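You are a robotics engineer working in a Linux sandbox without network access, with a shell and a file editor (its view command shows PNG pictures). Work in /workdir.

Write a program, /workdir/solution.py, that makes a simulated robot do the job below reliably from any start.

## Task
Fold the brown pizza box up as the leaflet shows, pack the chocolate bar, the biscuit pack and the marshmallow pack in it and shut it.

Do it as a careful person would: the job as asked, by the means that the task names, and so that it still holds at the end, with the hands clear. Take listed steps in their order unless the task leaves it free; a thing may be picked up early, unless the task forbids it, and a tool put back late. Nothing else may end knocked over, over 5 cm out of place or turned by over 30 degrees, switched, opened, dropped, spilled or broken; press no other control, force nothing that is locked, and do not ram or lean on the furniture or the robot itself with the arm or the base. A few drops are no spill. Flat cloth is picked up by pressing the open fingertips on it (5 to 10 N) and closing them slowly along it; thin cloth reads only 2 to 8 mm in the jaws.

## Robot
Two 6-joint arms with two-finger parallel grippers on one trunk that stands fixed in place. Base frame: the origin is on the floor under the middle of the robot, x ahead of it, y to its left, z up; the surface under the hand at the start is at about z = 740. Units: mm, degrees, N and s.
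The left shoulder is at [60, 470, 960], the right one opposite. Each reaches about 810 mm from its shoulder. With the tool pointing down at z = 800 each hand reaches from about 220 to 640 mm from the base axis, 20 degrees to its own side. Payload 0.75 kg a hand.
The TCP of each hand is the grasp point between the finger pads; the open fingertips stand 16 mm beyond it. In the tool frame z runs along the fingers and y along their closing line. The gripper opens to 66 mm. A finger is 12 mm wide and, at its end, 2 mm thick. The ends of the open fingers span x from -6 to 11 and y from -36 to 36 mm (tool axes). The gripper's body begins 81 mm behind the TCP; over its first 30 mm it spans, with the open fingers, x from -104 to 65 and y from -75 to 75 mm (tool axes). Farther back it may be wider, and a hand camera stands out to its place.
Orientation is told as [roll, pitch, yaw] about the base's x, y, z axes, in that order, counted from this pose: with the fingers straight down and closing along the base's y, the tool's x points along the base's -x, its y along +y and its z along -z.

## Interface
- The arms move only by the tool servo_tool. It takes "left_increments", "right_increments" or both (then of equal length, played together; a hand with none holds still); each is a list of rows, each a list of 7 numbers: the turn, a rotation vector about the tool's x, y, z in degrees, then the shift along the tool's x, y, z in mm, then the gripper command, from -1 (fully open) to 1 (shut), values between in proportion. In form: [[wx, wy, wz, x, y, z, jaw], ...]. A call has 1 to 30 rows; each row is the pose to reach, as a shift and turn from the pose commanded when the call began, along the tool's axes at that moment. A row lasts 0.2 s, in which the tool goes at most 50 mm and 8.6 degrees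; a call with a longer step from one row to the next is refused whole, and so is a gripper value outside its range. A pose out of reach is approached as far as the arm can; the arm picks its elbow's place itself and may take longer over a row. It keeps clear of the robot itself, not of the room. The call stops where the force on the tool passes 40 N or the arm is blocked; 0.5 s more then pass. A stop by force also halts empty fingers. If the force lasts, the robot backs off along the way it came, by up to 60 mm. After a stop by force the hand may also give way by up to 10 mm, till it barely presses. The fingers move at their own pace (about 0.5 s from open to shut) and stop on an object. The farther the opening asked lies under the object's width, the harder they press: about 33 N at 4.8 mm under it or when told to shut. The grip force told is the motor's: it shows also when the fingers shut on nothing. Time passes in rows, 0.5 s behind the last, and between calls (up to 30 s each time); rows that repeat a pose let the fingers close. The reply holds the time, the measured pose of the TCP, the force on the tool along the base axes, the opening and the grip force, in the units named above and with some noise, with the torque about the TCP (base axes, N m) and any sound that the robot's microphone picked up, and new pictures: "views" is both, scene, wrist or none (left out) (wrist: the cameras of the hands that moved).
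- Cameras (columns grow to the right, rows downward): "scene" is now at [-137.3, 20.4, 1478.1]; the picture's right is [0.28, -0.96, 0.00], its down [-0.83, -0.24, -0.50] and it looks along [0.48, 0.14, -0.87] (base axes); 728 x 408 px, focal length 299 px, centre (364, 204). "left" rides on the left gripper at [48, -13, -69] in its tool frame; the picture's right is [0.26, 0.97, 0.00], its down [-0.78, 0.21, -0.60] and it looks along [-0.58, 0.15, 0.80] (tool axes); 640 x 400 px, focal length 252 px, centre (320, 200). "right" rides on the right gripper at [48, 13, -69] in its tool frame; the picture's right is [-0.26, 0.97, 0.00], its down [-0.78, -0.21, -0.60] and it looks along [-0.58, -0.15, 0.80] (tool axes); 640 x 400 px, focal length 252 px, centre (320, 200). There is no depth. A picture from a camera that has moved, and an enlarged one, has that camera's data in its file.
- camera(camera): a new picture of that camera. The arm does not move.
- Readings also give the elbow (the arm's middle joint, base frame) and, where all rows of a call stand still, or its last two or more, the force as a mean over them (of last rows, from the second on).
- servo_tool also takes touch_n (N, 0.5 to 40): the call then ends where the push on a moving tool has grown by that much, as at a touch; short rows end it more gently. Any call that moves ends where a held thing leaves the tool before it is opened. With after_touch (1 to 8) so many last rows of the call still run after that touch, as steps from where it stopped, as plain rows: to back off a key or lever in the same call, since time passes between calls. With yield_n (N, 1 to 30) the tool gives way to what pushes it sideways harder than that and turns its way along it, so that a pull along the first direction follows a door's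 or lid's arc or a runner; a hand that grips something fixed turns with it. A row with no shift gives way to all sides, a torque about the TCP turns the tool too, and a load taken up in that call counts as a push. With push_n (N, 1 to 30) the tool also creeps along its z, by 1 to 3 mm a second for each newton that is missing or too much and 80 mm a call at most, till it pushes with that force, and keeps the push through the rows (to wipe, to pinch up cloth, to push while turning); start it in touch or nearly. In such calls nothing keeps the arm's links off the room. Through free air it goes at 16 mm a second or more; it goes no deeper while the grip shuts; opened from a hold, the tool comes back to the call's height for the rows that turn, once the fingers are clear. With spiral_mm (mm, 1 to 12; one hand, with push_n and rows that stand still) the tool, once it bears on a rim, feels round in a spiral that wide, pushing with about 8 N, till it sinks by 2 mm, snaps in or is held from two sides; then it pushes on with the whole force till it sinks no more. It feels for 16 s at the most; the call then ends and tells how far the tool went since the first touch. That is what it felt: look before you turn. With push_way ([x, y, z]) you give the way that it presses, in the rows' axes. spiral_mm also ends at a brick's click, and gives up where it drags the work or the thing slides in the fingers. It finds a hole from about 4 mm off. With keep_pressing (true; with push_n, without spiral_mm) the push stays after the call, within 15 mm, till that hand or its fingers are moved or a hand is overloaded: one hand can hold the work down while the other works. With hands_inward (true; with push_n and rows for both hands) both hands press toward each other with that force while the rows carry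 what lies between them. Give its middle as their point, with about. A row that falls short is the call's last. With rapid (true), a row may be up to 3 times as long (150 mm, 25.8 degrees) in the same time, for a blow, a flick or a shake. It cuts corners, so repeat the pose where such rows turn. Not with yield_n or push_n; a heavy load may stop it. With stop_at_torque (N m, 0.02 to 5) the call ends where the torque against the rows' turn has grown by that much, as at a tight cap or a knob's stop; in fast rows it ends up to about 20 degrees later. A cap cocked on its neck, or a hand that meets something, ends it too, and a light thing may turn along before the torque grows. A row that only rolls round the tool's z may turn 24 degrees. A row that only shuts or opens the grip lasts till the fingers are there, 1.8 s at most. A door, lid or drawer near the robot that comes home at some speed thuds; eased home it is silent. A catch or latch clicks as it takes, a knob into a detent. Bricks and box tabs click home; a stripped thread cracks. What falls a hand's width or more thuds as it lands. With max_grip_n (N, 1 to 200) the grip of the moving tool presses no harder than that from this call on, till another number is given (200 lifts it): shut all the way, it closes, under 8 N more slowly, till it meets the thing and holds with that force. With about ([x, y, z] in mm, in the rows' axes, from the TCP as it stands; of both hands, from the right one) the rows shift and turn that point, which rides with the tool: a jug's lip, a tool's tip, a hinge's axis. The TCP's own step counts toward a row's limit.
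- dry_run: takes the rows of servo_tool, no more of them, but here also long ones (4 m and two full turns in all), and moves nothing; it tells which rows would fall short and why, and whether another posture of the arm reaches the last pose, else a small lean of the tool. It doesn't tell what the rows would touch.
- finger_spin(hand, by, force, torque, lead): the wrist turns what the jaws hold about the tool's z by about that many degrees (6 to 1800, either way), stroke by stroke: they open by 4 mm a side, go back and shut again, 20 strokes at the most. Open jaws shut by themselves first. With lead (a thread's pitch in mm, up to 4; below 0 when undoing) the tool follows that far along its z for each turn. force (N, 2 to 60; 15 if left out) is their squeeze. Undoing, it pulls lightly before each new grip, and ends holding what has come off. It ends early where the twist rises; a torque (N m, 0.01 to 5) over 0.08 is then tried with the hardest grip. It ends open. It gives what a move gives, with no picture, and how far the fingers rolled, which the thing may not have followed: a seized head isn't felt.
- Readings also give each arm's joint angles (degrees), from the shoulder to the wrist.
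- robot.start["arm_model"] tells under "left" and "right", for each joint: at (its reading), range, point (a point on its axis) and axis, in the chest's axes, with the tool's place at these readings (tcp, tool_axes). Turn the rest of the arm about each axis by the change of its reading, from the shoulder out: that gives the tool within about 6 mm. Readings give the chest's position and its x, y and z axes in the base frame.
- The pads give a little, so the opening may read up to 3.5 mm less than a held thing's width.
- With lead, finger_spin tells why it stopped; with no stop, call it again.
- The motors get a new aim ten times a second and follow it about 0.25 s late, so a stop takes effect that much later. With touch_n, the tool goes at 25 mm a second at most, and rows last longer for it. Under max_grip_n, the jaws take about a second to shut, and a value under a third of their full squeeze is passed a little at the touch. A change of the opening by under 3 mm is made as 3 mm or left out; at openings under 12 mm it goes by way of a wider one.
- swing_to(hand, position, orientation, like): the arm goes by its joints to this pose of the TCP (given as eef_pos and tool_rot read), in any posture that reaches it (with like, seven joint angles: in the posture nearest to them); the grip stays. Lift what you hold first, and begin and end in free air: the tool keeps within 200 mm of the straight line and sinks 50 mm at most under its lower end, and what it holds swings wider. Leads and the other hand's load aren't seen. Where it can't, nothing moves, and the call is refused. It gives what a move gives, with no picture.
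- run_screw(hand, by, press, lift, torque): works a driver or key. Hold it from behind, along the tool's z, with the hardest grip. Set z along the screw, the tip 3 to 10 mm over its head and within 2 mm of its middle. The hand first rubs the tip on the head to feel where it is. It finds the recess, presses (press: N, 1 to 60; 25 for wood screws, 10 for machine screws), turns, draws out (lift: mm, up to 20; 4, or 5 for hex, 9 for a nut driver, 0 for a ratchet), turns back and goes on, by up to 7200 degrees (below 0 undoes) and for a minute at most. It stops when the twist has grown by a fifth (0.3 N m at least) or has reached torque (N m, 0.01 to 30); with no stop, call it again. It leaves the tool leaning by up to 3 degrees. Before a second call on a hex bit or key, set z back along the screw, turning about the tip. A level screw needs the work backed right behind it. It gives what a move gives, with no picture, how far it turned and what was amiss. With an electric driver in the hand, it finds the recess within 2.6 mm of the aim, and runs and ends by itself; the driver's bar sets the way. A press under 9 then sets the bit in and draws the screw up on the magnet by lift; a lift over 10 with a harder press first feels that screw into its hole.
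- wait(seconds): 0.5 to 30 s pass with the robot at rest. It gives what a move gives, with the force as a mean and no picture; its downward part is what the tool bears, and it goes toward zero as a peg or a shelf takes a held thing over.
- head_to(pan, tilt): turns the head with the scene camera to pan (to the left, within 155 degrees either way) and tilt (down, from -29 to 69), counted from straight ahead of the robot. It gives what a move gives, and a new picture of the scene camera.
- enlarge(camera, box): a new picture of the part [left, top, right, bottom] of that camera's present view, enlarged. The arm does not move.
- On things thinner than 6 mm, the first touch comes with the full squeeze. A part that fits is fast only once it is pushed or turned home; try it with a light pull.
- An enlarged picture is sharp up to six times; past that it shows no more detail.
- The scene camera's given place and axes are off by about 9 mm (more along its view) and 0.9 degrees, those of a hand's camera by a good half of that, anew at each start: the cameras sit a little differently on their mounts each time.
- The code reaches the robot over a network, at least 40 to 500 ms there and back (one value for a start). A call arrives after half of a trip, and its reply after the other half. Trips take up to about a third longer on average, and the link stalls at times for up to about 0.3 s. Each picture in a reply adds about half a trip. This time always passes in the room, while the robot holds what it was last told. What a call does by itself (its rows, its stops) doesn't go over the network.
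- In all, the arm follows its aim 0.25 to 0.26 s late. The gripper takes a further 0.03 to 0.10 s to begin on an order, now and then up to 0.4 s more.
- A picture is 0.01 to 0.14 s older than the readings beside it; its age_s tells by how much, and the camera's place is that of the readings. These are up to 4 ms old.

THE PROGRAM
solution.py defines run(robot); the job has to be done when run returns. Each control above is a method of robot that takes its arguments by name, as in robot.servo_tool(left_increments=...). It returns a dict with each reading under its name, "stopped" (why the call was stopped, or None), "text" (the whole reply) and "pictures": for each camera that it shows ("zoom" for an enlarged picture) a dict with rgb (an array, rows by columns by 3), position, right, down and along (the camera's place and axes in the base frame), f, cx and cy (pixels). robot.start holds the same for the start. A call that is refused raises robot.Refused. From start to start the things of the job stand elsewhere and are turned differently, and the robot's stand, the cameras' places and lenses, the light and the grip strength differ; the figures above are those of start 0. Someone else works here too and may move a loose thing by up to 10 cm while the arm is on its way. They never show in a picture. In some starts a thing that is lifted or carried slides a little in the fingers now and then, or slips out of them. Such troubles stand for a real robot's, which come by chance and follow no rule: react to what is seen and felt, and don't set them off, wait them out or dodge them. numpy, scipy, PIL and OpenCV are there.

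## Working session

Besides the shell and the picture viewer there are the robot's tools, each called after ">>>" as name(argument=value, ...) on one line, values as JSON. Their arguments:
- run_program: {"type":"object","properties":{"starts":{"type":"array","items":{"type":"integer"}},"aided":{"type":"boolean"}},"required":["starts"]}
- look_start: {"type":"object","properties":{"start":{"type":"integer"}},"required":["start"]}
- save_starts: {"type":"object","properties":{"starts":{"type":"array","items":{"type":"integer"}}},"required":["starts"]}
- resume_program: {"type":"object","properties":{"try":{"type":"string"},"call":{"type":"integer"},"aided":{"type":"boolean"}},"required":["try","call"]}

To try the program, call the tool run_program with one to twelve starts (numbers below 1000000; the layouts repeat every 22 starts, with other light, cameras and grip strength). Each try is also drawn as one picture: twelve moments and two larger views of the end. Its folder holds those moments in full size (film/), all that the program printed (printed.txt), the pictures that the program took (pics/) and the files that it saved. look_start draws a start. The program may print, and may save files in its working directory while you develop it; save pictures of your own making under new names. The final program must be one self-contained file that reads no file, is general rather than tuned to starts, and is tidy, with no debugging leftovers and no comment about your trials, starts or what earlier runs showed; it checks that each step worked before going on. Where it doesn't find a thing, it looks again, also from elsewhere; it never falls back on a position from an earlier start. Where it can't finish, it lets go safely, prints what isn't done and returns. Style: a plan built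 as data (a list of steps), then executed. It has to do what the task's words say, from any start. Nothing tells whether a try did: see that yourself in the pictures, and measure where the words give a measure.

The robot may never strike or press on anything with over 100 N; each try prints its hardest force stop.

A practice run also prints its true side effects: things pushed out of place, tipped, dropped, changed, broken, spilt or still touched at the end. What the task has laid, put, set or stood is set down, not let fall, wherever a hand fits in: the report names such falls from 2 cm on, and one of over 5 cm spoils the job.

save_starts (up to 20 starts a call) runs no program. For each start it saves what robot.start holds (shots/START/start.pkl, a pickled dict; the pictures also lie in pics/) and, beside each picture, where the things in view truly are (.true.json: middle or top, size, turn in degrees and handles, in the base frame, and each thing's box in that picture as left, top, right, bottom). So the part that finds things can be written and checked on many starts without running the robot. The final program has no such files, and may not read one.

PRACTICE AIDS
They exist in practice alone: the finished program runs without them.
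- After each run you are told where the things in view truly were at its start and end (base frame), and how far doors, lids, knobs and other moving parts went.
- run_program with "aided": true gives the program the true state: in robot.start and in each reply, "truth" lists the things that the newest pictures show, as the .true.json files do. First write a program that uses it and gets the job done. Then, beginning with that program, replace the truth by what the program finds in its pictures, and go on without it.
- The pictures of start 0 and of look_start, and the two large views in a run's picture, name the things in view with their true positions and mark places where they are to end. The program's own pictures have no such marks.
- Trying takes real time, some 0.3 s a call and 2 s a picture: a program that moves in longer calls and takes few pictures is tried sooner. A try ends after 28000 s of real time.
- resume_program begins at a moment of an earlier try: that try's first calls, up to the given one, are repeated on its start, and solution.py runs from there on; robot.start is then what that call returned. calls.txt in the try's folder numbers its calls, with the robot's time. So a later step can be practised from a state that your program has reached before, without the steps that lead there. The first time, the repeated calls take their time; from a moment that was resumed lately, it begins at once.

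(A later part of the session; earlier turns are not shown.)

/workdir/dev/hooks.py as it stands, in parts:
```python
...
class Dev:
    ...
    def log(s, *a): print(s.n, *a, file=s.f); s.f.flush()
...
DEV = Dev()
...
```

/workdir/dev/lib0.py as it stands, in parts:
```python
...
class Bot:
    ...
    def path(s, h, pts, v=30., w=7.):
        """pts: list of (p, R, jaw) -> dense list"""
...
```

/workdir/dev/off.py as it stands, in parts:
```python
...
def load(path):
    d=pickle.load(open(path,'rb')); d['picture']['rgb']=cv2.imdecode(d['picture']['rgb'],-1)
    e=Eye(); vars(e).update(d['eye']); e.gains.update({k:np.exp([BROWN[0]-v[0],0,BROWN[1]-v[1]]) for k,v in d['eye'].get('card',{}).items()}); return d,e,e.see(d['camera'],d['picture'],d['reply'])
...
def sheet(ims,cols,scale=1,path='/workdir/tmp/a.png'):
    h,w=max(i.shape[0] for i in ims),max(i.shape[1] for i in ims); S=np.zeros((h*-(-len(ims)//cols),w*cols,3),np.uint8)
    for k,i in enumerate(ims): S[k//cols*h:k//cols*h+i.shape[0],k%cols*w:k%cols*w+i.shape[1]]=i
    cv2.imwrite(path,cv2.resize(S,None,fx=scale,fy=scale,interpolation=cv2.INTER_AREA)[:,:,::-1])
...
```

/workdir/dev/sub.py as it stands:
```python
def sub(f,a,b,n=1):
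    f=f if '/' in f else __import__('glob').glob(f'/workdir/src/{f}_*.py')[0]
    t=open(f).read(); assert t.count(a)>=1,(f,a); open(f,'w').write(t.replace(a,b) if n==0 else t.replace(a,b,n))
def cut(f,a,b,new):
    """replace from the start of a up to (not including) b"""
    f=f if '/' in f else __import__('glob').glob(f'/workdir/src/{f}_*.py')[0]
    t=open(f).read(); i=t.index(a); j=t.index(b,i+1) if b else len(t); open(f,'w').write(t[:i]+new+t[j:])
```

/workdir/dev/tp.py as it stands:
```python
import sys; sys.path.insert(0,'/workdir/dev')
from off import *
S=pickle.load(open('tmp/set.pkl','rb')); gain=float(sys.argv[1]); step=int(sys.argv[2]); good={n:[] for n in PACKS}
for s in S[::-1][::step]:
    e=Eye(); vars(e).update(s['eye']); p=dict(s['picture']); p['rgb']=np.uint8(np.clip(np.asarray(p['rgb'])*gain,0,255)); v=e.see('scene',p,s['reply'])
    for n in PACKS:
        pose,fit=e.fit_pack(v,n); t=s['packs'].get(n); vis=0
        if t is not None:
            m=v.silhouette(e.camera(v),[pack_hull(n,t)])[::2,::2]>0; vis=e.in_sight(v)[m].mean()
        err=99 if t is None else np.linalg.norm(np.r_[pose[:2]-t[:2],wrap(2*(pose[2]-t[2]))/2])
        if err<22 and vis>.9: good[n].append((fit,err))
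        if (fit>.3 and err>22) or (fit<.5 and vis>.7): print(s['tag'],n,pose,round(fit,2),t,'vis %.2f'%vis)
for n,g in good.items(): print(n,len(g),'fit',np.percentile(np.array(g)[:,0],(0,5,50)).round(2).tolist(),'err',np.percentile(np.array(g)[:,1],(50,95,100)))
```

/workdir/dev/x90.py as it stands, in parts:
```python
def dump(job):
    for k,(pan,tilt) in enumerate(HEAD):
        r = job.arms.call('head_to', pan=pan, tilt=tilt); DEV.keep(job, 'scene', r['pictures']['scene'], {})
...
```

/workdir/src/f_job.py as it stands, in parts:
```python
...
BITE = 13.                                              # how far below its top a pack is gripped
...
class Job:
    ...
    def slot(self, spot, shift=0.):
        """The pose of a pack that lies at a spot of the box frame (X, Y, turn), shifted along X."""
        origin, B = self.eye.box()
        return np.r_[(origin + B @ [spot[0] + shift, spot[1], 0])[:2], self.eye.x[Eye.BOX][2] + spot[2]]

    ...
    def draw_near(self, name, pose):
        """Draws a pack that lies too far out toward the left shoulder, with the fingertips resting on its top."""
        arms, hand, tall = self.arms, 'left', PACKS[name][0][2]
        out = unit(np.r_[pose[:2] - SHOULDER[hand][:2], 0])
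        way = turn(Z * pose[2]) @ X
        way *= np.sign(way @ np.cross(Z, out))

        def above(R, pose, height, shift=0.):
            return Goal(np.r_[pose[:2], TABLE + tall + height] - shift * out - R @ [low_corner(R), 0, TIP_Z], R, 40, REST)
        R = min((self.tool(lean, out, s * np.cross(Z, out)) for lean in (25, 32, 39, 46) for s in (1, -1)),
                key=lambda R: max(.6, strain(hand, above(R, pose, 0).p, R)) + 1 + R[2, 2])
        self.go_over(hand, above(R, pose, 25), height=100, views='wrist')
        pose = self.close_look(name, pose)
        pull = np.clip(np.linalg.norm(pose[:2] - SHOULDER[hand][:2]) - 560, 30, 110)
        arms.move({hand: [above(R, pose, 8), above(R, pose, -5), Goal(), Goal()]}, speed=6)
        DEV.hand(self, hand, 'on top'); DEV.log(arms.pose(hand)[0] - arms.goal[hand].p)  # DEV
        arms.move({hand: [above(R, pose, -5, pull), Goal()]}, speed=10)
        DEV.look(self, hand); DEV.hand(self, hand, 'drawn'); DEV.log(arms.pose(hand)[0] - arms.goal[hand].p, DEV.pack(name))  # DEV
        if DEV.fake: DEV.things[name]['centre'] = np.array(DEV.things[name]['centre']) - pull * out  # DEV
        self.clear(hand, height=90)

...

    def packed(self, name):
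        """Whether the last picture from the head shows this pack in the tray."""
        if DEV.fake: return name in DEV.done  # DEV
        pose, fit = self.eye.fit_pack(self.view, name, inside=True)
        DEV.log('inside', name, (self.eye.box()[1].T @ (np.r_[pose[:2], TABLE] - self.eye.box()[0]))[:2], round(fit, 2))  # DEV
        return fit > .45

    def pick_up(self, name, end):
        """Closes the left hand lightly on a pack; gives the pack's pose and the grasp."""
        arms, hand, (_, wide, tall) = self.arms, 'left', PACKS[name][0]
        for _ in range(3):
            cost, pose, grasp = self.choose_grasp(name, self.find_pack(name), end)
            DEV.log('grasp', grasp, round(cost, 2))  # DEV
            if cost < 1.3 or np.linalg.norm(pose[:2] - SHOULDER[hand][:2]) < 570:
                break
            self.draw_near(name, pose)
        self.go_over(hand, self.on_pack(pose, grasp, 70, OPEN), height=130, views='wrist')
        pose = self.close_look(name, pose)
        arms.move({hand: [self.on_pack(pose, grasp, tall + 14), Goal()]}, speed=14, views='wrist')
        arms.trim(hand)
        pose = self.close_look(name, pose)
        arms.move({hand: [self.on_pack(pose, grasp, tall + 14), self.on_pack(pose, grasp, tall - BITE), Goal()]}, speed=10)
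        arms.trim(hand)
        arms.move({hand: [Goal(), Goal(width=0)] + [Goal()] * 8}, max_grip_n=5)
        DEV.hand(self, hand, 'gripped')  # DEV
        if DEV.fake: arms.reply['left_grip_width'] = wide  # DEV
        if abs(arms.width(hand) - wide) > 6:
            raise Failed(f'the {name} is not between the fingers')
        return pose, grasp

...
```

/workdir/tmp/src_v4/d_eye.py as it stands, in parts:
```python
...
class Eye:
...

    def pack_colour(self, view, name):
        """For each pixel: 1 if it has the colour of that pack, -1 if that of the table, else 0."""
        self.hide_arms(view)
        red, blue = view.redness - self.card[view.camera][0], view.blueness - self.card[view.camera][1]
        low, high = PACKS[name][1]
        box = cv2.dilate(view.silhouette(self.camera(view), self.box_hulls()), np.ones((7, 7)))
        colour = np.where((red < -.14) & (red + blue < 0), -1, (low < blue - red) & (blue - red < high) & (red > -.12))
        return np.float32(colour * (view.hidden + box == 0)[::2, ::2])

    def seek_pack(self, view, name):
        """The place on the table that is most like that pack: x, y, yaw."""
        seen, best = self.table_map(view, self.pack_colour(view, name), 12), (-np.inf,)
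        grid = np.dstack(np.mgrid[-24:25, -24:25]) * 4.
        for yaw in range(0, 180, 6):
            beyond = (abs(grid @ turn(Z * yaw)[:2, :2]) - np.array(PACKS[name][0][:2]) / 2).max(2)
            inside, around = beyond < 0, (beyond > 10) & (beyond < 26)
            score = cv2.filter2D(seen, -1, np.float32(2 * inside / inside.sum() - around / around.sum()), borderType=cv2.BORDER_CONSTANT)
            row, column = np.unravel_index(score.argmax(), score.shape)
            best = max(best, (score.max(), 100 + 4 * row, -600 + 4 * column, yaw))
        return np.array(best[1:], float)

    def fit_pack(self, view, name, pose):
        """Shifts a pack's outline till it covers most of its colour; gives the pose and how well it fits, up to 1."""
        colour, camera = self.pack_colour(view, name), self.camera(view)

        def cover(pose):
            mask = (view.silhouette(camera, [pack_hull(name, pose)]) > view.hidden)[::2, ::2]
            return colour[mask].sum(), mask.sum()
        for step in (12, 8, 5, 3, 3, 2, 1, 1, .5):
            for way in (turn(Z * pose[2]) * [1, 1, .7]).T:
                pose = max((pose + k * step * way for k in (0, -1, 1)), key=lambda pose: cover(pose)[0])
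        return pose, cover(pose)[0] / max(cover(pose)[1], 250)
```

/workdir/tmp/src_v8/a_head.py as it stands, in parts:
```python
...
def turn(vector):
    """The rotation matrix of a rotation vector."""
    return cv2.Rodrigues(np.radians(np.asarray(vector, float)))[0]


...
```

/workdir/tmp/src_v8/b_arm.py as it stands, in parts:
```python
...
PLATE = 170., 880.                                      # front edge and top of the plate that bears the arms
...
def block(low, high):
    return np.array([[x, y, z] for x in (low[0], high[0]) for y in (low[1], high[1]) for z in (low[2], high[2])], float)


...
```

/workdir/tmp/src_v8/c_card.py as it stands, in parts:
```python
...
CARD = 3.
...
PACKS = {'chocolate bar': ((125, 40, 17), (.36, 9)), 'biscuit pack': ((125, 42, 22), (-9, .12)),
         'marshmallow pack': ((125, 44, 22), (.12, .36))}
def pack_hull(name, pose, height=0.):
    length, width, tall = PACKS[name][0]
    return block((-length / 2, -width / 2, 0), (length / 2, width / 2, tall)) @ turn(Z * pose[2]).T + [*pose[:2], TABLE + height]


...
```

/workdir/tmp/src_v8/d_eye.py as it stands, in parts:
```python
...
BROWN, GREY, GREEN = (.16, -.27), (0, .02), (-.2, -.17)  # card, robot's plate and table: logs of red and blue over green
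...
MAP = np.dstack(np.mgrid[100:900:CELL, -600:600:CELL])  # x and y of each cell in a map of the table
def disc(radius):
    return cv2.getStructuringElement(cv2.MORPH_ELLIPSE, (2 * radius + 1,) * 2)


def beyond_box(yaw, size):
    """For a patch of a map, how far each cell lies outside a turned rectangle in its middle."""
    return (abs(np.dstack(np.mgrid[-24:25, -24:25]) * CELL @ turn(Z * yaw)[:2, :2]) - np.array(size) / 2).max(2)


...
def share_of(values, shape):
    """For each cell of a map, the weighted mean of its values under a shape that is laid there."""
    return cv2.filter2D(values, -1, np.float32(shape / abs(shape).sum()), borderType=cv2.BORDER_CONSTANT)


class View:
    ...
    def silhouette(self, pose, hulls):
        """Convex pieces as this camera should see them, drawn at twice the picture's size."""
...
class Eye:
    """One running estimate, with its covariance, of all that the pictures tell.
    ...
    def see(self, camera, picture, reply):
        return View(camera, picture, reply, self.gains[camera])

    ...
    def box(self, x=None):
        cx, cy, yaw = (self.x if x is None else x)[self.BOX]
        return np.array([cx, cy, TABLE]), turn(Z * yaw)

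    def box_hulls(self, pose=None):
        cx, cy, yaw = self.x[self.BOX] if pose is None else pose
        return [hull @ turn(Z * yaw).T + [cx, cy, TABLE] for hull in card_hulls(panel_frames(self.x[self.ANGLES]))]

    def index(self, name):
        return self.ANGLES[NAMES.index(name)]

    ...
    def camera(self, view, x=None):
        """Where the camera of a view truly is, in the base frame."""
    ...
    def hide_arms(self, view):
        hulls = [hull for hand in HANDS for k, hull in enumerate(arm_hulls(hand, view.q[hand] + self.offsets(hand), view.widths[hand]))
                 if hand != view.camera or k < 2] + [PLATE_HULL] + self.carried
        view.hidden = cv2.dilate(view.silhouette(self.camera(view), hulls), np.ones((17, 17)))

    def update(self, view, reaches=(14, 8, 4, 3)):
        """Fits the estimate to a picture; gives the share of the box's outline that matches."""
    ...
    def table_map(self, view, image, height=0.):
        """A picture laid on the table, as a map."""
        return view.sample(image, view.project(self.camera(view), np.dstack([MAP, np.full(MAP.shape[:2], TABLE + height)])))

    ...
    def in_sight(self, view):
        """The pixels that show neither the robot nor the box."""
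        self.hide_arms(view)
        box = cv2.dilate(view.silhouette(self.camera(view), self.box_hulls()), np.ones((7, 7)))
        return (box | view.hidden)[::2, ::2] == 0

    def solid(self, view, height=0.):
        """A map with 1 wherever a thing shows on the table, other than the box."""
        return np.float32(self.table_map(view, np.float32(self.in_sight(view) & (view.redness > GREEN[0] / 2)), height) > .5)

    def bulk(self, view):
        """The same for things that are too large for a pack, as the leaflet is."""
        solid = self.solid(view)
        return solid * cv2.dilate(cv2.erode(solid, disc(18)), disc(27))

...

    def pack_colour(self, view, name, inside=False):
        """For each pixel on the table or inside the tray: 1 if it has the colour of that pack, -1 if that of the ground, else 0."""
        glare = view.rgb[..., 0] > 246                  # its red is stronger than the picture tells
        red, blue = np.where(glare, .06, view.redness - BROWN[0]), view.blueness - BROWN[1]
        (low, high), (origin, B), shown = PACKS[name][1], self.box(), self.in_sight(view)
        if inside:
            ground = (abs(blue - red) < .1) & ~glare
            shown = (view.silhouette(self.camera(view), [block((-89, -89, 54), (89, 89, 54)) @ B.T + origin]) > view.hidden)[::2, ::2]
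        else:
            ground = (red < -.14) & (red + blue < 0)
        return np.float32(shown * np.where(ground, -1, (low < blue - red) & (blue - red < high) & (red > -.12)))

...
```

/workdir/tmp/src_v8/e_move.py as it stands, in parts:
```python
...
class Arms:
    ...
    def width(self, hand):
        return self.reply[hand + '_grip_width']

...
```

View /workdir/tmp/a.png

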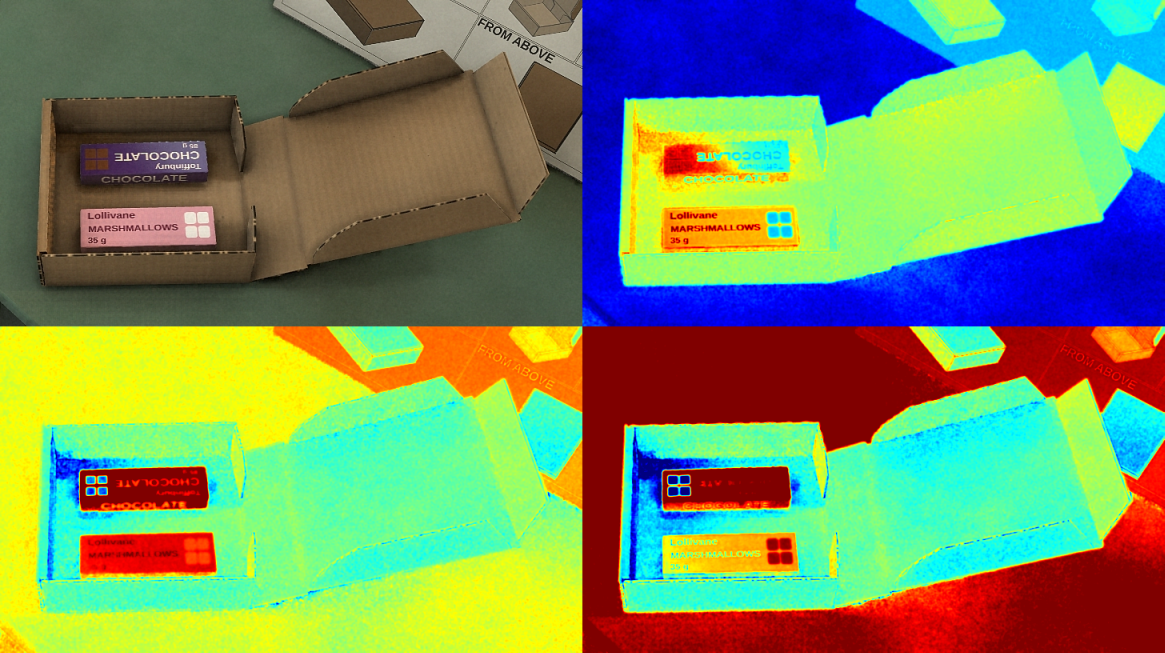

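```bash
cd /workdir && cat > dev/ti0.py <<'EOF'
import sys; sys.path.insert(0,'/workdir/dev')
from off import *
import re
out=[]
for D in sorted(glob.glob('runs/08[049]_*')+glob.glob('runs/09[02]_*')):
    seen=set()
    for l in open(D+'/log.txt'):
        m=re.match(r'(\d+) inside (\w+ \w+) .* (\S+)$',l)
        if m:
            p=[p for p in sorted(glob.glob(D+'/v*_scene.pkl')) if int(p.split('/')[-1][1:4])<=int(m[1])][-1]
            if p in seen: continue
            seen.add(p); d,e,v=load(p); e.update(v,(24,14,8,4,3))
            th=d['things']; b=th.get('brown pizza box')
            if b is None: continue
            there={}
            for n in PACKS:
                if n in th and np.linalg.norm(np.array(th[n]['centre'][:2])-b['centre'][:2])<90:
                    there[n]=np.r_[np.array(th[n]['centre'][:2])-b['centre'][:2]+e.x[Eye.BOX][:2],th[n].get('yaw',0)]
            out.append(dict(tag=p[5:-10],eye=vars(e).copy(),picture=d['picture'],reply=d['reply'],there=there)); out[-1]['eye'].pop('last',0)
pickle.dump(out,open('tmp/inset.pkl','wb')); print(len(out),[sum(n in s['there'] for s in out) for n in PACKS])
print(th[n] if n in th else th.keys())
EOF
python3 dev/ti0.py
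```

```text
190 [143, 94, 37]
{'name': 'marshmallow pack', 'centre': [380.0, -25.0, 754.0], 'size': [125.0, 44.0, 22.0], 'yaw': -89.0, 'tilt': 0, 'foot_top_z': [743.0, 765.0]}
```

```bash
cd /workdir && cat > tmp/t1.py <<'EOF'
import sys; sys.path.insert(0,'/workdir/dev')
from off import *
S=pickle.load(open('tmp/inset.pkl','rb'))
rows={n:[] for n in [*PACKS,'card']}; pix={n:[] for n in rows}
for s in S:
    e=Eye(); vars(e).update(s['eye']); v=e.see('scene',s['picture'],s['reply']); e.hide_arms(v); cam=e.camera(v); o,B=e.box()
    shown=(v.silhouette(cam,[block((-87,-87,54),(87,87,54))@B.T+o])>v.hidden)[::2,::2]
    card=(v.silhouette(cam,e.box_hulls())>v.hidden)[::2,::2]
    ref=np.median(np.log(v.green[card])); F=np.dstack([v.redness-BROWN[0],v.blueness-BROWN[1],np.log(v.green)-ref]); rest=shown.copy()
    for n,p in s['there'].items():
        h=pack_hull(n,p,CARD); m=v.silhouette(cam,[h])[::2,::2]; rest&=cv2.dilate(m,disc(9))==0
        top=cv2.erode(v.silhouette(cam,[h[1::2]])[::2,::2],disc(3))>0
        if (top&shown).sum()>50: rows[n].append(np.median(F[top&shown],0)); pix[n].append(F[top&shown][::37])
    pix['card'].append(F[rest][::137]); rows['card'].append(np.median(F[rest],0))
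np.set_printoptions(precision=2,suppress=True)
for n in rows: print(n,'\n',np.percentile(rows[n],(0,5,50,95,100),axis=0).T)
im=np.full((500,1000,3),255,np.uint8)
for n,c in zip(['card',*PACKS],[(90,90,90),(0,0,255),(230,180,0),(255,0,160)]):
    P=np.vstack(pix[n]); P=P[np.random.permutation(len(P))[:7000]]
    for k,j in enumerate((2,0)):
        for p in P:
            x,y=int(250+200*p[1])+500*k,int(250-170*p[j])
            if 0<=y<500 and 500*k<=x<500*k+500: im[y,x]=c
for k in (0,1): cv2.line(im,(250+500*k,0),(250+500*k,500),(0,0,0)); 
cv2.line(im,(0,250),(1000,250),(0,0,0)); sheet([im],1)
EOF
python3 tmp/t1.py
```

```text
chocolate bar 
 [[-0.07 -0.07 -0.05  0.04  0.07]
 [ 0.45  0.47  0.5   0.56  0.57]
 [-0.29 -0.2   0.01  0.09  0.11]]
biscuit pack 
 [[-0.1   0.01  0.02  0.07  0.08]
 [-0.96 -0.8  -0.23 -0.22 -0.21]
 [ 0.51  0.56  0.64  0.67  0.68]]
marshmallow pack 
 [[-0.02  0.08  0.1   0.17  0.17]
 [ 0.32  0.33  0.34  0.35  0.35]
 [ 0.43  0.45  0.54  0.59  0.59]]
card 
 [[-0.01  0.    0.01  0.03  0.04]
 [-0.03 -0.02 -0.    0.01  0.03]
 [-0.45 -0.4  -0.22 -0.03 -0.  ]]
```

View /workdir/tmp/a.png

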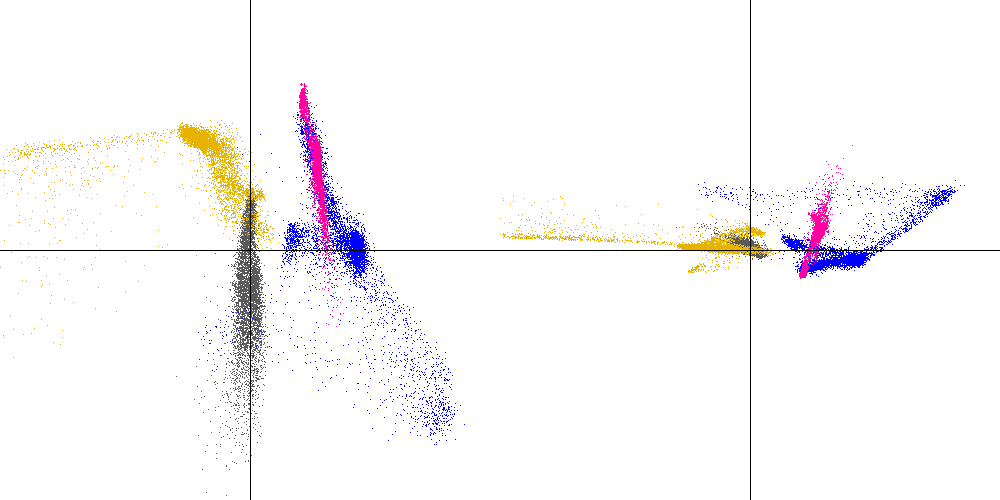

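```bash
cd /workdir && cat > tmp/e.py <<'EOF'
exec(open('dev/sub.py').read())
s=open('src/d_eye.py').read(); a=s.index("    def pack_colour(self, view, name, inside=False):")
s=s[:a]+'''    def pack_colour(self, view, name):
        """For each pixel: 1 if it has the colour of that pack, -1 if that of the table, else 0."""
        glare = view.rgb[..., 0] > 246                  # its red is stronger than the picture tells
        red, blue = np.where(glare, .06, view.redness - BROWN[0]), view.blueness - BROWN[1]
        hue, (low, high) = blue - np.minimum(red, .1), PACKS[name][1]
        return np.float32(np.where((red < -.14) & (red + blue < 0), -1, (low < hue) & (hue < high) & (red > -.12)))

    def seek_pack(self, view, name, colour):
        """The place that has most of that pack's colour, and least around it that is not the table: x, y, yaw."""
        own = self.table_map(view, np.float32(colour > 0), 12) * (1 - cv2.dilate(self.bulk(view), disc(3))) * (MAP[..., 0] > PLATE[0])
        other, best = self.solid(view, 12), (-np.inf,)
        for yaw in range(0, 180, 6):
            beyond = beyond_box(yaw, PACKS[name][0][:2])
            score = share_of(own, beyond < 0) - .8 * share_of(other, (beyond > 14) & (beyond < 30))
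            best = max(best, (score.max(), *MAP[np.unravel_index(score.argmax(), score.shape)], yaw))
        return np.array(best[1:], float)

    def fit_pack(self, view, name, pose=None):
        """Shifts a pack's outline till it covers most of its colour; gives the pose and how well it fits, up to 1."""
        colour, camera = self.pack_colour(view, name) * self.in_sight(view), self.camera(view)
        pose = self.seek_pack(view, name, colour) if pose is None else pose

        def cover(pose):
            mask = view.silhouette(camera, [pack_hull(name, pose)])[::2, ::2] > 0
            return colour[mask].sum(), max((view.hidden[::2, ::2][mask] == 0).sum(), .85 * mask.sum(), 250)
        for step in (12, 8, 5, 3, 3, 2, 1, 1, .5):
            for way in (turn(Z * pose[2]) * [1, 1, .7]).T:
                pose = max((pose + k * step * way for k in (0, -1, 1)), key=lambda pose: cover(pose)[0])
        return pose, np.divide(*cover(pose))

    def in_tray(self, view, name):
        """How much of that pack's top shows in the tray, up to about 1. Card in shade is as yellow as a pack, but darker."""
        (origin, B), (length, width, _) = self.box(), PACKS[name][0]
        self.hide_arms(view)
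        box, tray = [(view.silhouette(self.camera(view), hulls) > view.hidden)[::2, ::2]
                     for hulls in (self.box_hulls(), [block((-89, -89, 54), (89, 89, 54)) @ B.T + origin])]
        light, blue = view.green / np.median(view.green[box]), view.blueness - BROWN[1]
        own = (self.pack_colour(view, name) > 0) & ((blue > .15) | (light > 1.45) | (light > 1.1) & (blue < -.12))
        return own[tray].sum() / max(1, tray.sum()) * 178 ** 2 / (length * width)
'''
open('src/d_eye.py','w').write(s)
EOF
python3 tmp/e.py; cat > dev/ti.py <<'EOF'
import sys; sys.path.insert(0,'/workdir/dev')
from off import *
S=pickle.load(open('tmp/inset.pkl','rb')); np.set_printoptions(precision=2,suppress=True)
for gain in map(float,sys.argv[1:]):
    r={n:[[],[]] for n in PACKS}
    for s in S:
        e=Eye(); vars(e).update(s['eye']); p=dict(s['picture']); p['rgb']=np.uint8(np.clip(np.asarray(p['rgb'])*gain,0,255)); v=e.see('scene',p,s['reply'])
        for n in PACKS: r[n][n in s['there']].append((e.in_tray(v,n),s['tag']))
    for n in PACKS: print(gain,n,'absent',[(round(a,2),t) for a,t in sorted(r[n][0])[-2:]],'present',[(round(a,2),t) for a,t in sorted(r[n][1])[:3]],np.median([a for a,t in r[n][1]]).round(2))
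EOF
python3 dev/ti.py 1 1.5 .6 | sed 's/np.float64//g'
```

```text
1.0 chocolate bar absent [((0.0), '092_start78/v578'), ((0.0), '092_start96/v568')] present [((0.64), '092_start203/v550'), ((0.64), '092_start71/v604'), ((0.67), '092_start52/v626')] 0.78
1.0 biscuit pack absent [((0.06), '092_start96/v598'), ((0.07), '092_start96/v608')] present [((0.81), '084_start73/v497'), ((0.82), '089_start101/v540'), ((0.82), '084_start64/v701')] 0.9
1.0 marshmallow pack absent [((0.25), '080_start38/v456'), ((0.32), '092_start203/v525')] present [((1.03), '092_start74/v643'), ((1.07), '089_start55/v562'), ((1.07), '092_start30/v675')] 1.14
1.5 chocolate bar absent [((0.0), '092_start78/v578'), ((0.0), '092_start96/v568')] present [((0.59), '092_start71/v604'), ((0.59), '092_start203/v550'), ((0.6), '092_start52/v626')] 0.73
1.5 biscuit pack absent [((0.06), '092_start96/v598'), ((0.06), '092_start96/v608')] present [((0.13), '092_start203/v550'), ((0.22), '092_start203/v538'), ((0.79), '092_start71/v604')] 0.91
1.5 marshmallow pack absent [((0.33), '080_start38/v456'), ((0.38), '092_start203/v525')] present [((1.12), '084_start56/v570'), ((1.17), '092_start74/v643'), ((1.18), '092_start30/v675')] 1.26
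0.6 chocolate bar absent [((0.0), '092_start78/v578'), ((0.0), '092_start96/v568')] present [((0.67), '092_start118/v581'), ((0.67), '092_start71/v604'), ((0.67), '092_start30/v675')] 0.78
0.6 biscuit pack absent [((0.06), '092_start96/v598'), ((0.06), '092_start96/v608')] present [((0.72), '092_start203/v550'), ((0.78), '092_start203/v538'), ((0.79), '084_start73/v497')] 0.88
0.6 marshmallow pack absent [((0.25), '089_start54/v531'), ((0.26), '092_start203/v525')] present [((0.94), '092_start203/v550'), ((1.02), '092_start74/v643'), ((1.06), '092_start52/v626')] 1.13
```

```bash
cd /workdir && cat > tmp/e.py <<'EOF'
exec(open('dev/sub.py').read())
sub('d',"((blue > .15) | (light > 1.45) | (light > 1.1) & (blue < -.12))","((blue > .38) | (light > 1.45) | (light > 1.1) & (abs(blue) > .12))")
EOF
python3 tmp/e.py; python3 dev/ti.py 1 1.4 | sed 's/np.float64//g'; ./L 092_start52 586 612 170 | grep -v "^[0-9]* exc"; ./L 092_start71 558 580 170; grep -n "" runs/092_start71/calls.txt | sed -n 560,568p | cut -c1-200
```

```text
1.0 chocolate bar absent [((0.0), '092_start78/v578'), ((0.0), '092_start96/v568')] present [((0.63), '092_start71/v604'), ((0.63), '092_start203/v550'), ((0.66), '092_start71/v592')] 0.77
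1.0 biscuit pack absent [((0.02), '092_start96/v600'), ((0.02), '092_start96/v608')] present [((0.78), '084_start73/v497'), ((0.78), '084_start46/v500'), ((0.79), '089_start90/v515')] 0.88
1.0 marshmallow pack absent [((0.16), '084_start56/v540'), ((0.2), '092_start203/v525')] present [((0.89), '084_start73/v497'), ((0.92), '084_start37/v495'), ((0.93), '084_start64/v701')] 0.95
1.4 chocolate bar absent [((0.0), '092_start78/v578'), ((0.0), '092_start96/v568')] present [((0.58), '092_start203/v550'), ((0.59), '092_start71/v604'), ((0.6), '084_start41/v525')] 0.73
1.4 biscuit pack absent [((0.01), '092_start96/v600'), ((0.02), '092_start96/v608')] present [((0.07), '092_start203/v550'), ((0.17), '092_start203/v538'), ((0.78), '092_start71/v604')] 0.89
1.4 marshmallow pack absent [((0.2), '084_start56/v540'), ((0.25), '092_start203/v525')] present [((1.0), '084_start37/v495'), ((1.02), '084_start73/v497'), ((1.03), '089_start48/v562')] 1.08
586 packed [-42.1 4.3 10. ] -91.0 0
586 inside chocolate bar [-44.4 3.4] 0.63
586 ck15 box [422.6 -28.1 178.2] 0.77 [426.0, -22.0, 741.0] 179.0 0 back 23~1/25 lid -1~1/-3 flap 54~0/52 rbe 87~1/85 rw 97~1/98 lbe 87~0/86 lw 92~0/92
586 == 16 pack the biscuit pack t 1400.2
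586 inside biscuit pack [-23.8 -89.2] 0.34
587 pack biscuit pack [661.5 322.6 166.9] 0.98 [659. 329. -13.]
587 grasp (20, 1) 0.8
588 near [656.5 323.2 346.6] 1.0 [659. 329. -13.]
589 near [656. 323.3 346.6] 0.98 [659. 329. -13.]
591 gripped l [-218 -338 6] [-226 -378 6] F [0 -1 2] w 40.6 g 6.2
592 STOP stopped in row 5 (left hand): the held thing left the tool; the commanded pose is now the measured one
592 TROUBLE perform pack transfer move Stopped: a move ended early: stopped in row 5 (left hand): the held thing left the tool; the commanded pose is now the measured one
592 box [422.6 -28.1 178.2] 0.77 [426.0, -22.0, 741.0] 179.0 0 back 23~1/25 lid -1~1/-3 flap 54~0/52 rbe 87~1/85 rw 97~1/98 lbe 87~0/86 lw 92~0/92
595 inside biscuit pack [-22.7 -88.1] 0.33
596 pack biscuit pack [664.2 321. 167.3] 0.95 [660. 327. -13.]
596 grasp (20, 1) 0.84
597 near [657.2 321.9 346.3] 0.99 [660. 327. -13.]
598 near [657.1 321.4 347. ] 0.98 [660. 327. -13.]
600 gripped l [-218 -337 6] [-226 -377 6] F [0 0 2] w 41.0 g 4.4
602 above l [41 2 101] [0 2 101] F [7 -7 -1] w 41.0 g 4.8
603 hand off left [0.2 -1.9 -2.4] 0.65
605 down l [12 6 15] [-29 6 15] F [0 -1 4] w 41.0 g 4.4
608 packed [-3.2 6.9 13. ] 90.0 0
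608 inside biscuit pack [8.9 3.6] 0.99
608 ck16 box [431.7 -31.8 177.8] 0.76 [435.0, -26.0, 741.0] 178.0 0 back 22~1/24 lid -1~1/-2 flap 54~0/52 rbe 87~1/85 rw 97~0/98 lbe 87~0/86 lw 92~0/92
608 == 17 pack the marshmallow pack t 1466.3
608 inside marshmallow pack [-43.4 -1.5] 0.04
609 pack marshmallow pack [652.5 104.4 68.5] 0.85 [650. 111. -110.]
609 grasp (20, -1) 2.8
610 near [642.3 105.4 248.8] 0.87 [650. 111. -110.]
611 on top l [-197 -127 19] [-217 -161 19] F [4 -2 3] w 39.1 g 0.1
611 [1.6 -1. 2.3]
558 ck14 box [425.5 -34.5 181.3] 0.84 [424.0, -33.0, 742.0] 181.0 0 back 22~1/24 lid -1~1/-3 flap 55~0/52 rbe 84~3/84 rw 95~1/95 lbe 85~0/84 lw 94~1/93
558 == 15 pack the chocolate bar t 1251.7
558 inside chocolate bar [338.2 558. ] 0.0
559 pack chocolate bar [276.3 256.9 70.6] 0.75 [275. 259. -108.]
559 grasp (35, -1) 1.02
560 near [277.8 256.5 251.3] 0.75 [275. 259. -108.]
561 near [277.8 256.5 251.7] 0.75 [275. 259. -108.]
563 gripped l [121 -286 4] [158 -300 3] F [1 0 3] w 40.0 g 4.2
564 TEXT ['heard: thud']
564 STOP stopped in row 10 (left hand): the held thing left the tool; the commanded pose is now the measured one
564 TROUBLE perform pack transfer move Stopped: a move ended early: stopped in row 10 (left hand): the held thing left the tool; the commanded pose is now the measured on
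564 exc l [92 -225 103] [105 -228 103] F [1 -1 0] w 13.8 g 0.1
564 exc r [135 380 293] [143 351 293] F [0 0 1] w 30.2 g 0.1
564 box [425.5 -34.5 181.3] 0.84 [424.0, -33.0, 742.0] 181.0 0 back 22~1/24 lid -1~1/-3 flap 55~0/52 rbe 84~3/84 rw 95~1/95 lbe 85~0/84 lw 94~1/93
567 inside chocolate bar [337.7 558.2] 0.0
568 pack chocolate bar [292.6 237.9 73.8] 0.73 [290. 238. -106.]
568 grasp (35, -1) 1.02
569 near [292.8 235.2 253.8] 0.76 [290. 238. -106.]
570 near [292.8 235.2 253.4] 0.76 [290. 238. -106.]
572 gripped l [106 -264 4] [144 -277 4] F [1 0 3] w 40.0 g 3.2
573 above l [-66 1 109] [-26 1 109] F [6 -7 0] w 40.0 g 3.3
576 down l [-63 1 7] [-23 1 7] F [2 -3 1] w 40.0 g 3.4
579 packed [-42. -2.3 10. ] 91.0 0
579 inside chocolate bar [-42.1 -2.9] 0.82
579 ck15 box [426.3 -34.1 180.9] 0.84 [425.0, -33.0, 741.0] 181.0 0 back 22~1/24 lid -1~1/-3 flap 55~0/52 rbe 84~2/84 rw 95~1/95 lbe 85~0/84 lw 93~0/93
579 == 16 pack the biscuit pack t 1315.8
579 inside biscuit pack [-10.3 -101.2] -0.12
580 pack biscuit pack [450.7 406.8 99.2] 0.93 [449. 409. -81.]
580 grasp (30, -1) 0.7
560:560 1260.8 s servo_tool
561:561 1262.5 s servo_tool
562:562 1264.3 s servo_tool
563:563 1268.7 s servo_tool
564:564 1272.1 s servo_tool
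565:565 1275.3 s servo_tool
566:566 1280.1 s servo_tool
567:567 1280.3 s enlarge
568:568 1283.0 s head_to
```

```bash
cd /workdir && (python3 dev/tp.py 1 1; python3 dev/tp.py 1.35 2) 2>&1 | cut -c1-170 | tail -24
```

```text
203_559 chocolate bar [271.  244.3  72. ] 0.76 None vis 0.00
203_559 biscuit pack [441.  388.1  98.5] 0.87 None vis 0.00
chocolate bar 104 fit [0.62, 0.7, 0.76] err [3.2 6.7 7.8]
biscuit pack 126 fit [0.85, 0.91, 0.95] err [ 3.4  9.2 14. ]
marshmallow pack 126 fit [0.84, 0.86, 0.94] err [ 3.7 15.5 21.4]
203_559 chocolate bar [271.  244.3  72. ] 0.68 None vis 0.00
203_559 biscuit pack [441.3 388.9  99.5] 0.57 None vis 0.00
chocolate bar 51 fit [0.65, 0.66, 0.74] err [3.2 6.6 7.7]
biscuit pack 63 fit [0.79, 0.86, 0.93] err [ 3.6  7.9 14.6]
marshmallow pack 62 fit [0.59, 0.92, 0.97] err [ 3.6 16.2 19.6]
```

```bash
cd /workdir && diff <(sed -n '/def pick_up/,/# ----- the lid/p' tmp/src_v7/f_job.py | grep -v DEV) <(sed -n '/def pick_up/,/# ----- the lid/p' src/f_job.py| grep -v DEV) | cut -c1-190; grep -h -B1 "STOP.*left hand.*held thing" runs/08*/log.txt runs/09*/log.txt | grep -c gripped; grep -l "held thing" runs/091*/printed.txt; grep -h " gripped " runs/08[049]*/log.txt runs/092*/log.txt | awk '{print $NF}' | sort -n | awk '{a[NR]=$1} END{print NR,a[1],a[int(NR*.1)],a[int(NR/2)],a[NR]}'; grep -h -A1 " above l" runs/08[049]*/log.txt runs/092*/log.txt | grep above | awk '{print $NF}' | sort -n | head -8 | paste -sd' '
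```

```text
1c1
<     def pick_up(self, name, down):
---
>     def pick_up(self, name, end):
5,6c5
<             pose = self.find_pack(name)
<             cost, grasp = self.choose_grasp(name, pose, down)
---
>             cost, pose, grasp = self.choose_grasp(name, self.find_pack(name), end)
22,23c21,22
<     def pack(self, name, down, final):
<         """Takes a pack from the table, lowers it into the box at one X and slides it along to another."""
---
>     def transfer(self, name, spot, path):
>         """Takes a pack from the table to above a spot of the box frame, and lets it go at the end of a path: shifts along X, heights."""
25,27c24
<         if self.packed(name):
<             return
<         (pose, grasp), low = self.pick_up(name, down), tall - BITE
---
>         (pose, grasp), low = self.pick_up(name, self.slot(spot)), tall - BITE
29c26
<             arms.move({hand: self.carry(pose, self.slot(down, grasp), grasp) + [Goal()]}, carrying=True, speed=22, views='wrist')
---
>             arms.move({hand: self.carry(pose, self.slot(spot), grasp) + [Goal()]}, carrying=True, speed=22, views='wrist')
31c28
<             self.eye.carried = [pack_hull(name, self.slot(down, grasp), 105 - low)]
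---
>             self.eye.carried = [pack_hull(name, self.slot(spot), 105 - low)]
33,34c30,31
<             path = (down, 90), (down, 55), (down, 18), (max(final, down - 4), 4), (max(final, down - 4), 4), (final, 3), (final, -1.5)
<             arms.move({hand: [self.in_box(x, grasp, low + height) for x, height in path] + [Goal(), Goal()]}, carrying=True, speed=10)
---
>             arms.move({hand: [self.on_pack(self.slot(spot, shift), grasp, low + height) for shift, height in path] + [Goal(), Goal()]},
>                       carrying=True, speed=10)
43a41,47
> 
>     def pack(self, name, down, shift):
>         """Lowers a pack into the box at an X where the fingers have room, and slides it along by so much."""
>         if self.packed(name):
>             return
>         path = (0, 90), (0, 55), (0, 18), (max(shift, -4), 4), (max(shift, -4), 4), (shift, 3), (shift, -1.5)
>         self.transfer(name, (down, 2, 90), np.array(path) + [0, CARD])
1
128 2.6 3.9 6.1 8.0
2.9 2.9 3.1 3.1 3.2 3.3 3.3 3.3
```

```bash
cd /workdir && cat > tmp/e.py <<'EOF'
exec(open('dev/sub.py').read())
cut('f','    def packed(self, name):','    def pick_up(self, name, end):','''    def packed(self, name):
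        """Whether the last picture from the head shows this pack in the tray."""
        if DEV.fake: return name in DEV.done  # DEV
        DEV.log('inside', name, round(self.eye.in_tray(self.view, name), 2))  # DEV
        return self.eye.in_tray(self.view, name) > .42

    def holds_pack(self, name):
        """Whether the left hand's opening is the pack's width, or its height, for it may have fallen on its side."""
        _, wide, tall = PACKS[name][0]
        return tall - 5 < self.arms.width('left') < wide + 6

''')
sub('f',"""        arms, hand, (_, wide, tall) = self.arms, 'left', PACKS[name][0]
        for _ in range(3):""","""        arms, hand, tall = self.arms, 'left', PACKS[name][0][2]
        for _ in range(3):""")
sub('f',"""        if DEV.fake: arms.reply['left_grip_width'] = wide  # DEV
        if abs(arms.width(hand) - wide) > 6:""","""        if DEV.fake: arms.reply['left_grip_width'] = 40  # DEV
        if not self.holds_pack(name):""")
sub('f',"""        arms, hand, (_, wide, tall) = self.arms, 'left', PACKS[name][0]
        (pose, grasp), low = self.pick_up(name, self.slot(spot)), tall - BITE""","""        arms, hand, low = self.arms, 'left', PACKS[name][0][2] - BITE
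        pose, grasp = self.pick_up(name, self.slot(spot))""")
EOF
python3 tmp/e.py; grep -n "def packed" -A22 src/f_job.py | head -30; cat dev/sub.py; for s in 209 74 71 22 24 78 30 52 96 118 203 206; do echo "# $s"; grep -E "(pinched|held|rolled) .* (lw|rw) |gauge .* wing" runs/092_start$s/log.txt | sed 's/  */ /g; s/\[ /[/g' | awk '/rolled/{printf "%s ",$NF; next} /pinched/{printf "| P %s %s %s F%s %s %s ",$4,$6,$NF,$11,$12,$13; next} /held/{printf "| H %s %s w%s %s ",$4,$6,$15,$NF; next} {print "| G",$3,$5,$NF}'; done
```

```text
844:    def packed(self, name):
845-        """Whether the last picture from the head shows this pack in the tray."""
846-        if DEV.fake: return name in DEV.done  # DEV
847-        DEV.log('inside', name, round(self.eye.in_tray(self.view, name), 2))  # DEV
848-        return self.eye.in_tray(self.view, name) > .42
849-
850-    def holds_pack(self, name):
851-        """Whether the left hand's opening is the pack's width, or its height, for it may have fallen on its side."""
852-        _, wide, tall = PACKS[name][0]
853-        return tall - 5 < self.arms.width('left') < wide + 6
854-
855-    def pick_up(self, name, end):
856-        """Closes the left hand lightly on a pack; gives the pack's pose and the grasp."""
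857-        arms, hand, tall = self.arms, 'left', PACKS[name][0][2]
858-        for _ in range(3):
859-            cost, pose, grasp = self.choose_grasp(name, self.find_pack(name), end)
860-            DEV.log('grasp', grasp, round(cost, 2))  # DEV
861-            if cost < 1.3 or np.linalg.norm(pose[:2] - SHOULDER[hand][:2]) < 570:
862-                break
863-            self.draw_near(name, pose)
864-        self.go_over(hand, self.on_pack(pose, grasp, 70, OPEN), height=130, views='wrist')
865-        pose = self.close_look(name, pose)
866-        arms.move({hand: [self.on_pack(pose, grasp, tall + 14), Goal()]}, speed=14, views='wrist')
def sub(f,a,b,n=1):
    f=f if '/' in f else __import__('glob').glob(f'/workdir/src/{f}_*.py')[0]
    t=open(f).read(); assert t.count(a)>=1,(f,a); open(f,'w').write(t.replace(a,b) if n==0 else t.replace(a,b,n))
def cut(f,a,b,new):
    """replace from the start of a up to (not including) b"""
    f=f if '/' in f else __import__('glob').glob(f'/workdir/src/{f}_*.py')[0]
    t=open(f).read(); i=t.index(a); j=t.index(b,i+1) if b else len(t); open(f,'w').write(t[:i]+new+t[j:])
# 209
5.1 18.8 29.4 | P [-94 34] 76.2 F[-10 -3 -1] | H [-56 10] w3.8 133.1 | G left 81.2 78.8
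| P [-90 30] 90.2 F[-9 -4 -3] | H [-56 9] w11.1 160.6 | G left 97.2 95.5
4.5 19.4 29.9 | P [87 33] 87.3 F[2 2 0] | H [59 11] w11.3 159.8 | G right 94.4 95.8
| G left 95.1 95.3
95.2 # 74
15.9 27.9 | P [-93 35] 74.3 F[-8 -4 -3] | H [-55 10] w3.7 132.4 | G left 80.3 78.3
| P [-87 30] 89.9 F[-9 -5 -4] | H [-55 9] w11.2 161.6 | G left 97.5 96.0
17.3 28.4 | P [94 32] 89.9 F[7 2 1] | H [59 10] w11.2 160.6 | G right 93.5 95.2
| G left 96.0 95.8
| G left 95.5 95.8
95.5 95.3 # 71
8.3 22.5 32.9 | P [-92 33] 88.5 F[-8 -4 -3] | H [-55 9] w10.8 158.0 | G left 95.8 93.7
17.1 28.9 39.8 | P [93 30] 89.9 F[6 1 0] | H [59 11] w11.1 151.8 | G right 89.1 90.8
| P [87 34] 90.7 F[3 1 0] | H [46 2] w11.3 159.5 | G right 93.8 95.5
| G left 93.0 93.4
93.3 # 22
6.7 21.7 32.7 35.3 35.2 35.2 35.3 | P [-89 34] 89.2 F[-10 -4 -4] | H [-53 9] w10.8 155.6 | G left 95.0 92.9
18.2 31.0 | P [89 31] 89.0 F[7 3 0] | H [49 1] w11.5 159.8 | G right 93.7 95.3
| G left 92.5 92.8
92.7 # 24
5.8 20.3 29.8 | P [-91 33] 90.1 F[-9 -5 -3] | H [-57 9] w11.0 160.6 | G left 97.0 95.3
17.4 28.2 | P [94 30] 89.5 F[6 1 1] | H [61 11] w11.3 159.8 | G right 94.0 95.6
| G left 95.0 95.1
95.0 # 78
6.0 21.0 31.3 | P [-90 33] 89.4 F[-8 -3 -4] | H [-59 9] w10.9 156.2 | G left 94.4 92.2
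0.7 17.2 28.7 | P [93 30] 89.5 F[5 2 0] | H [60 9] w10.9 161.8 | G right 94.3 96.0
| G left 83.6 84.1
| P [-89 34] 90.5 F[-9 -4 -3] | H [-55 8] w10.2 165.3 | G left 98.6 99.0
98.4 # 30
8.4 21.5 32.0 | P [-91 32] 89.6 F[-9 -6 -3] | H [-56 9] w10.3 158.0 | G left 95.0 93.5
17.5 28.4 | P [92 31] 89.9 F[7 3 1] | H [48 2] w11.2 160.3 | G right 93.3 95.0
| G left 93.0 93.3
| G left 92.9 93.3
| G left 92.0 93.3
93.0 # 52
7.2 20.5 30.4 | P [-91 34] 89.5 F[-7 -5 -4] | H [-56 9] w9.9 155.0 | G left 93.7 92.1
18.5 31.2 | P [88 32] 89.0 F[0 -1 -4] | H [52 1] w10.5 163.9 | G right 95.9 97.7
| G left 91.8 91.9
| G left 91.5 91.9
91.9 # 96
16.7 29.4 | P [-89 31] 89.2 F[-9 -4 -3] | H [-56 9] w10.8 161.4 | G left 96.9 95.8
18.1 29.7 31.0 | P [93 31] 89.2 F[6 2 1] | H [58 11] w11.4 160.1 | G right 94.3 96.1
| G left 95.2 95.5
| G left 95.0 95.5
# 118
8.8 21.8 32.4 | P [-88 32] 87.7 F[-6 -4 -2] | H [-56 9] w10.3 155.3 | G left 93.9 92.4
18.1 29.8 | P [91 33] 89.9 F[7 1 1] | H [48 2] w11.0 161.1 | G right 94.6 96.1
| G left 91.9 92.2
92.2 # 203
7.1 22.3 33.1 | P [-90 33] 88.9 F[-9 -5 -3] | H [-55 8] w11.2 156.7 | G left 94.9 92.8
17.2 29.1 | P [92 33] 88.7 F[6 2 0] | H [57 10] w10.4 163.1 | G right 95.6 97.1
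| G left 92.4 92.6
92.6 # 206
7.6 21.4 31.4 | P [-88 32] 86.7 F[-5 -1 -3] | H [-56 8] w10.8 160.2 | G left 96.2 95.1
0.0 2.2 18.1 29.7 | P [89 31] 88.6 F[4 2 1] | H [58 9] w11.2 159.5 | G right 93.2 94.8
| G left 94.9 94.9
| G left 94.5 94.9
94.8 
```

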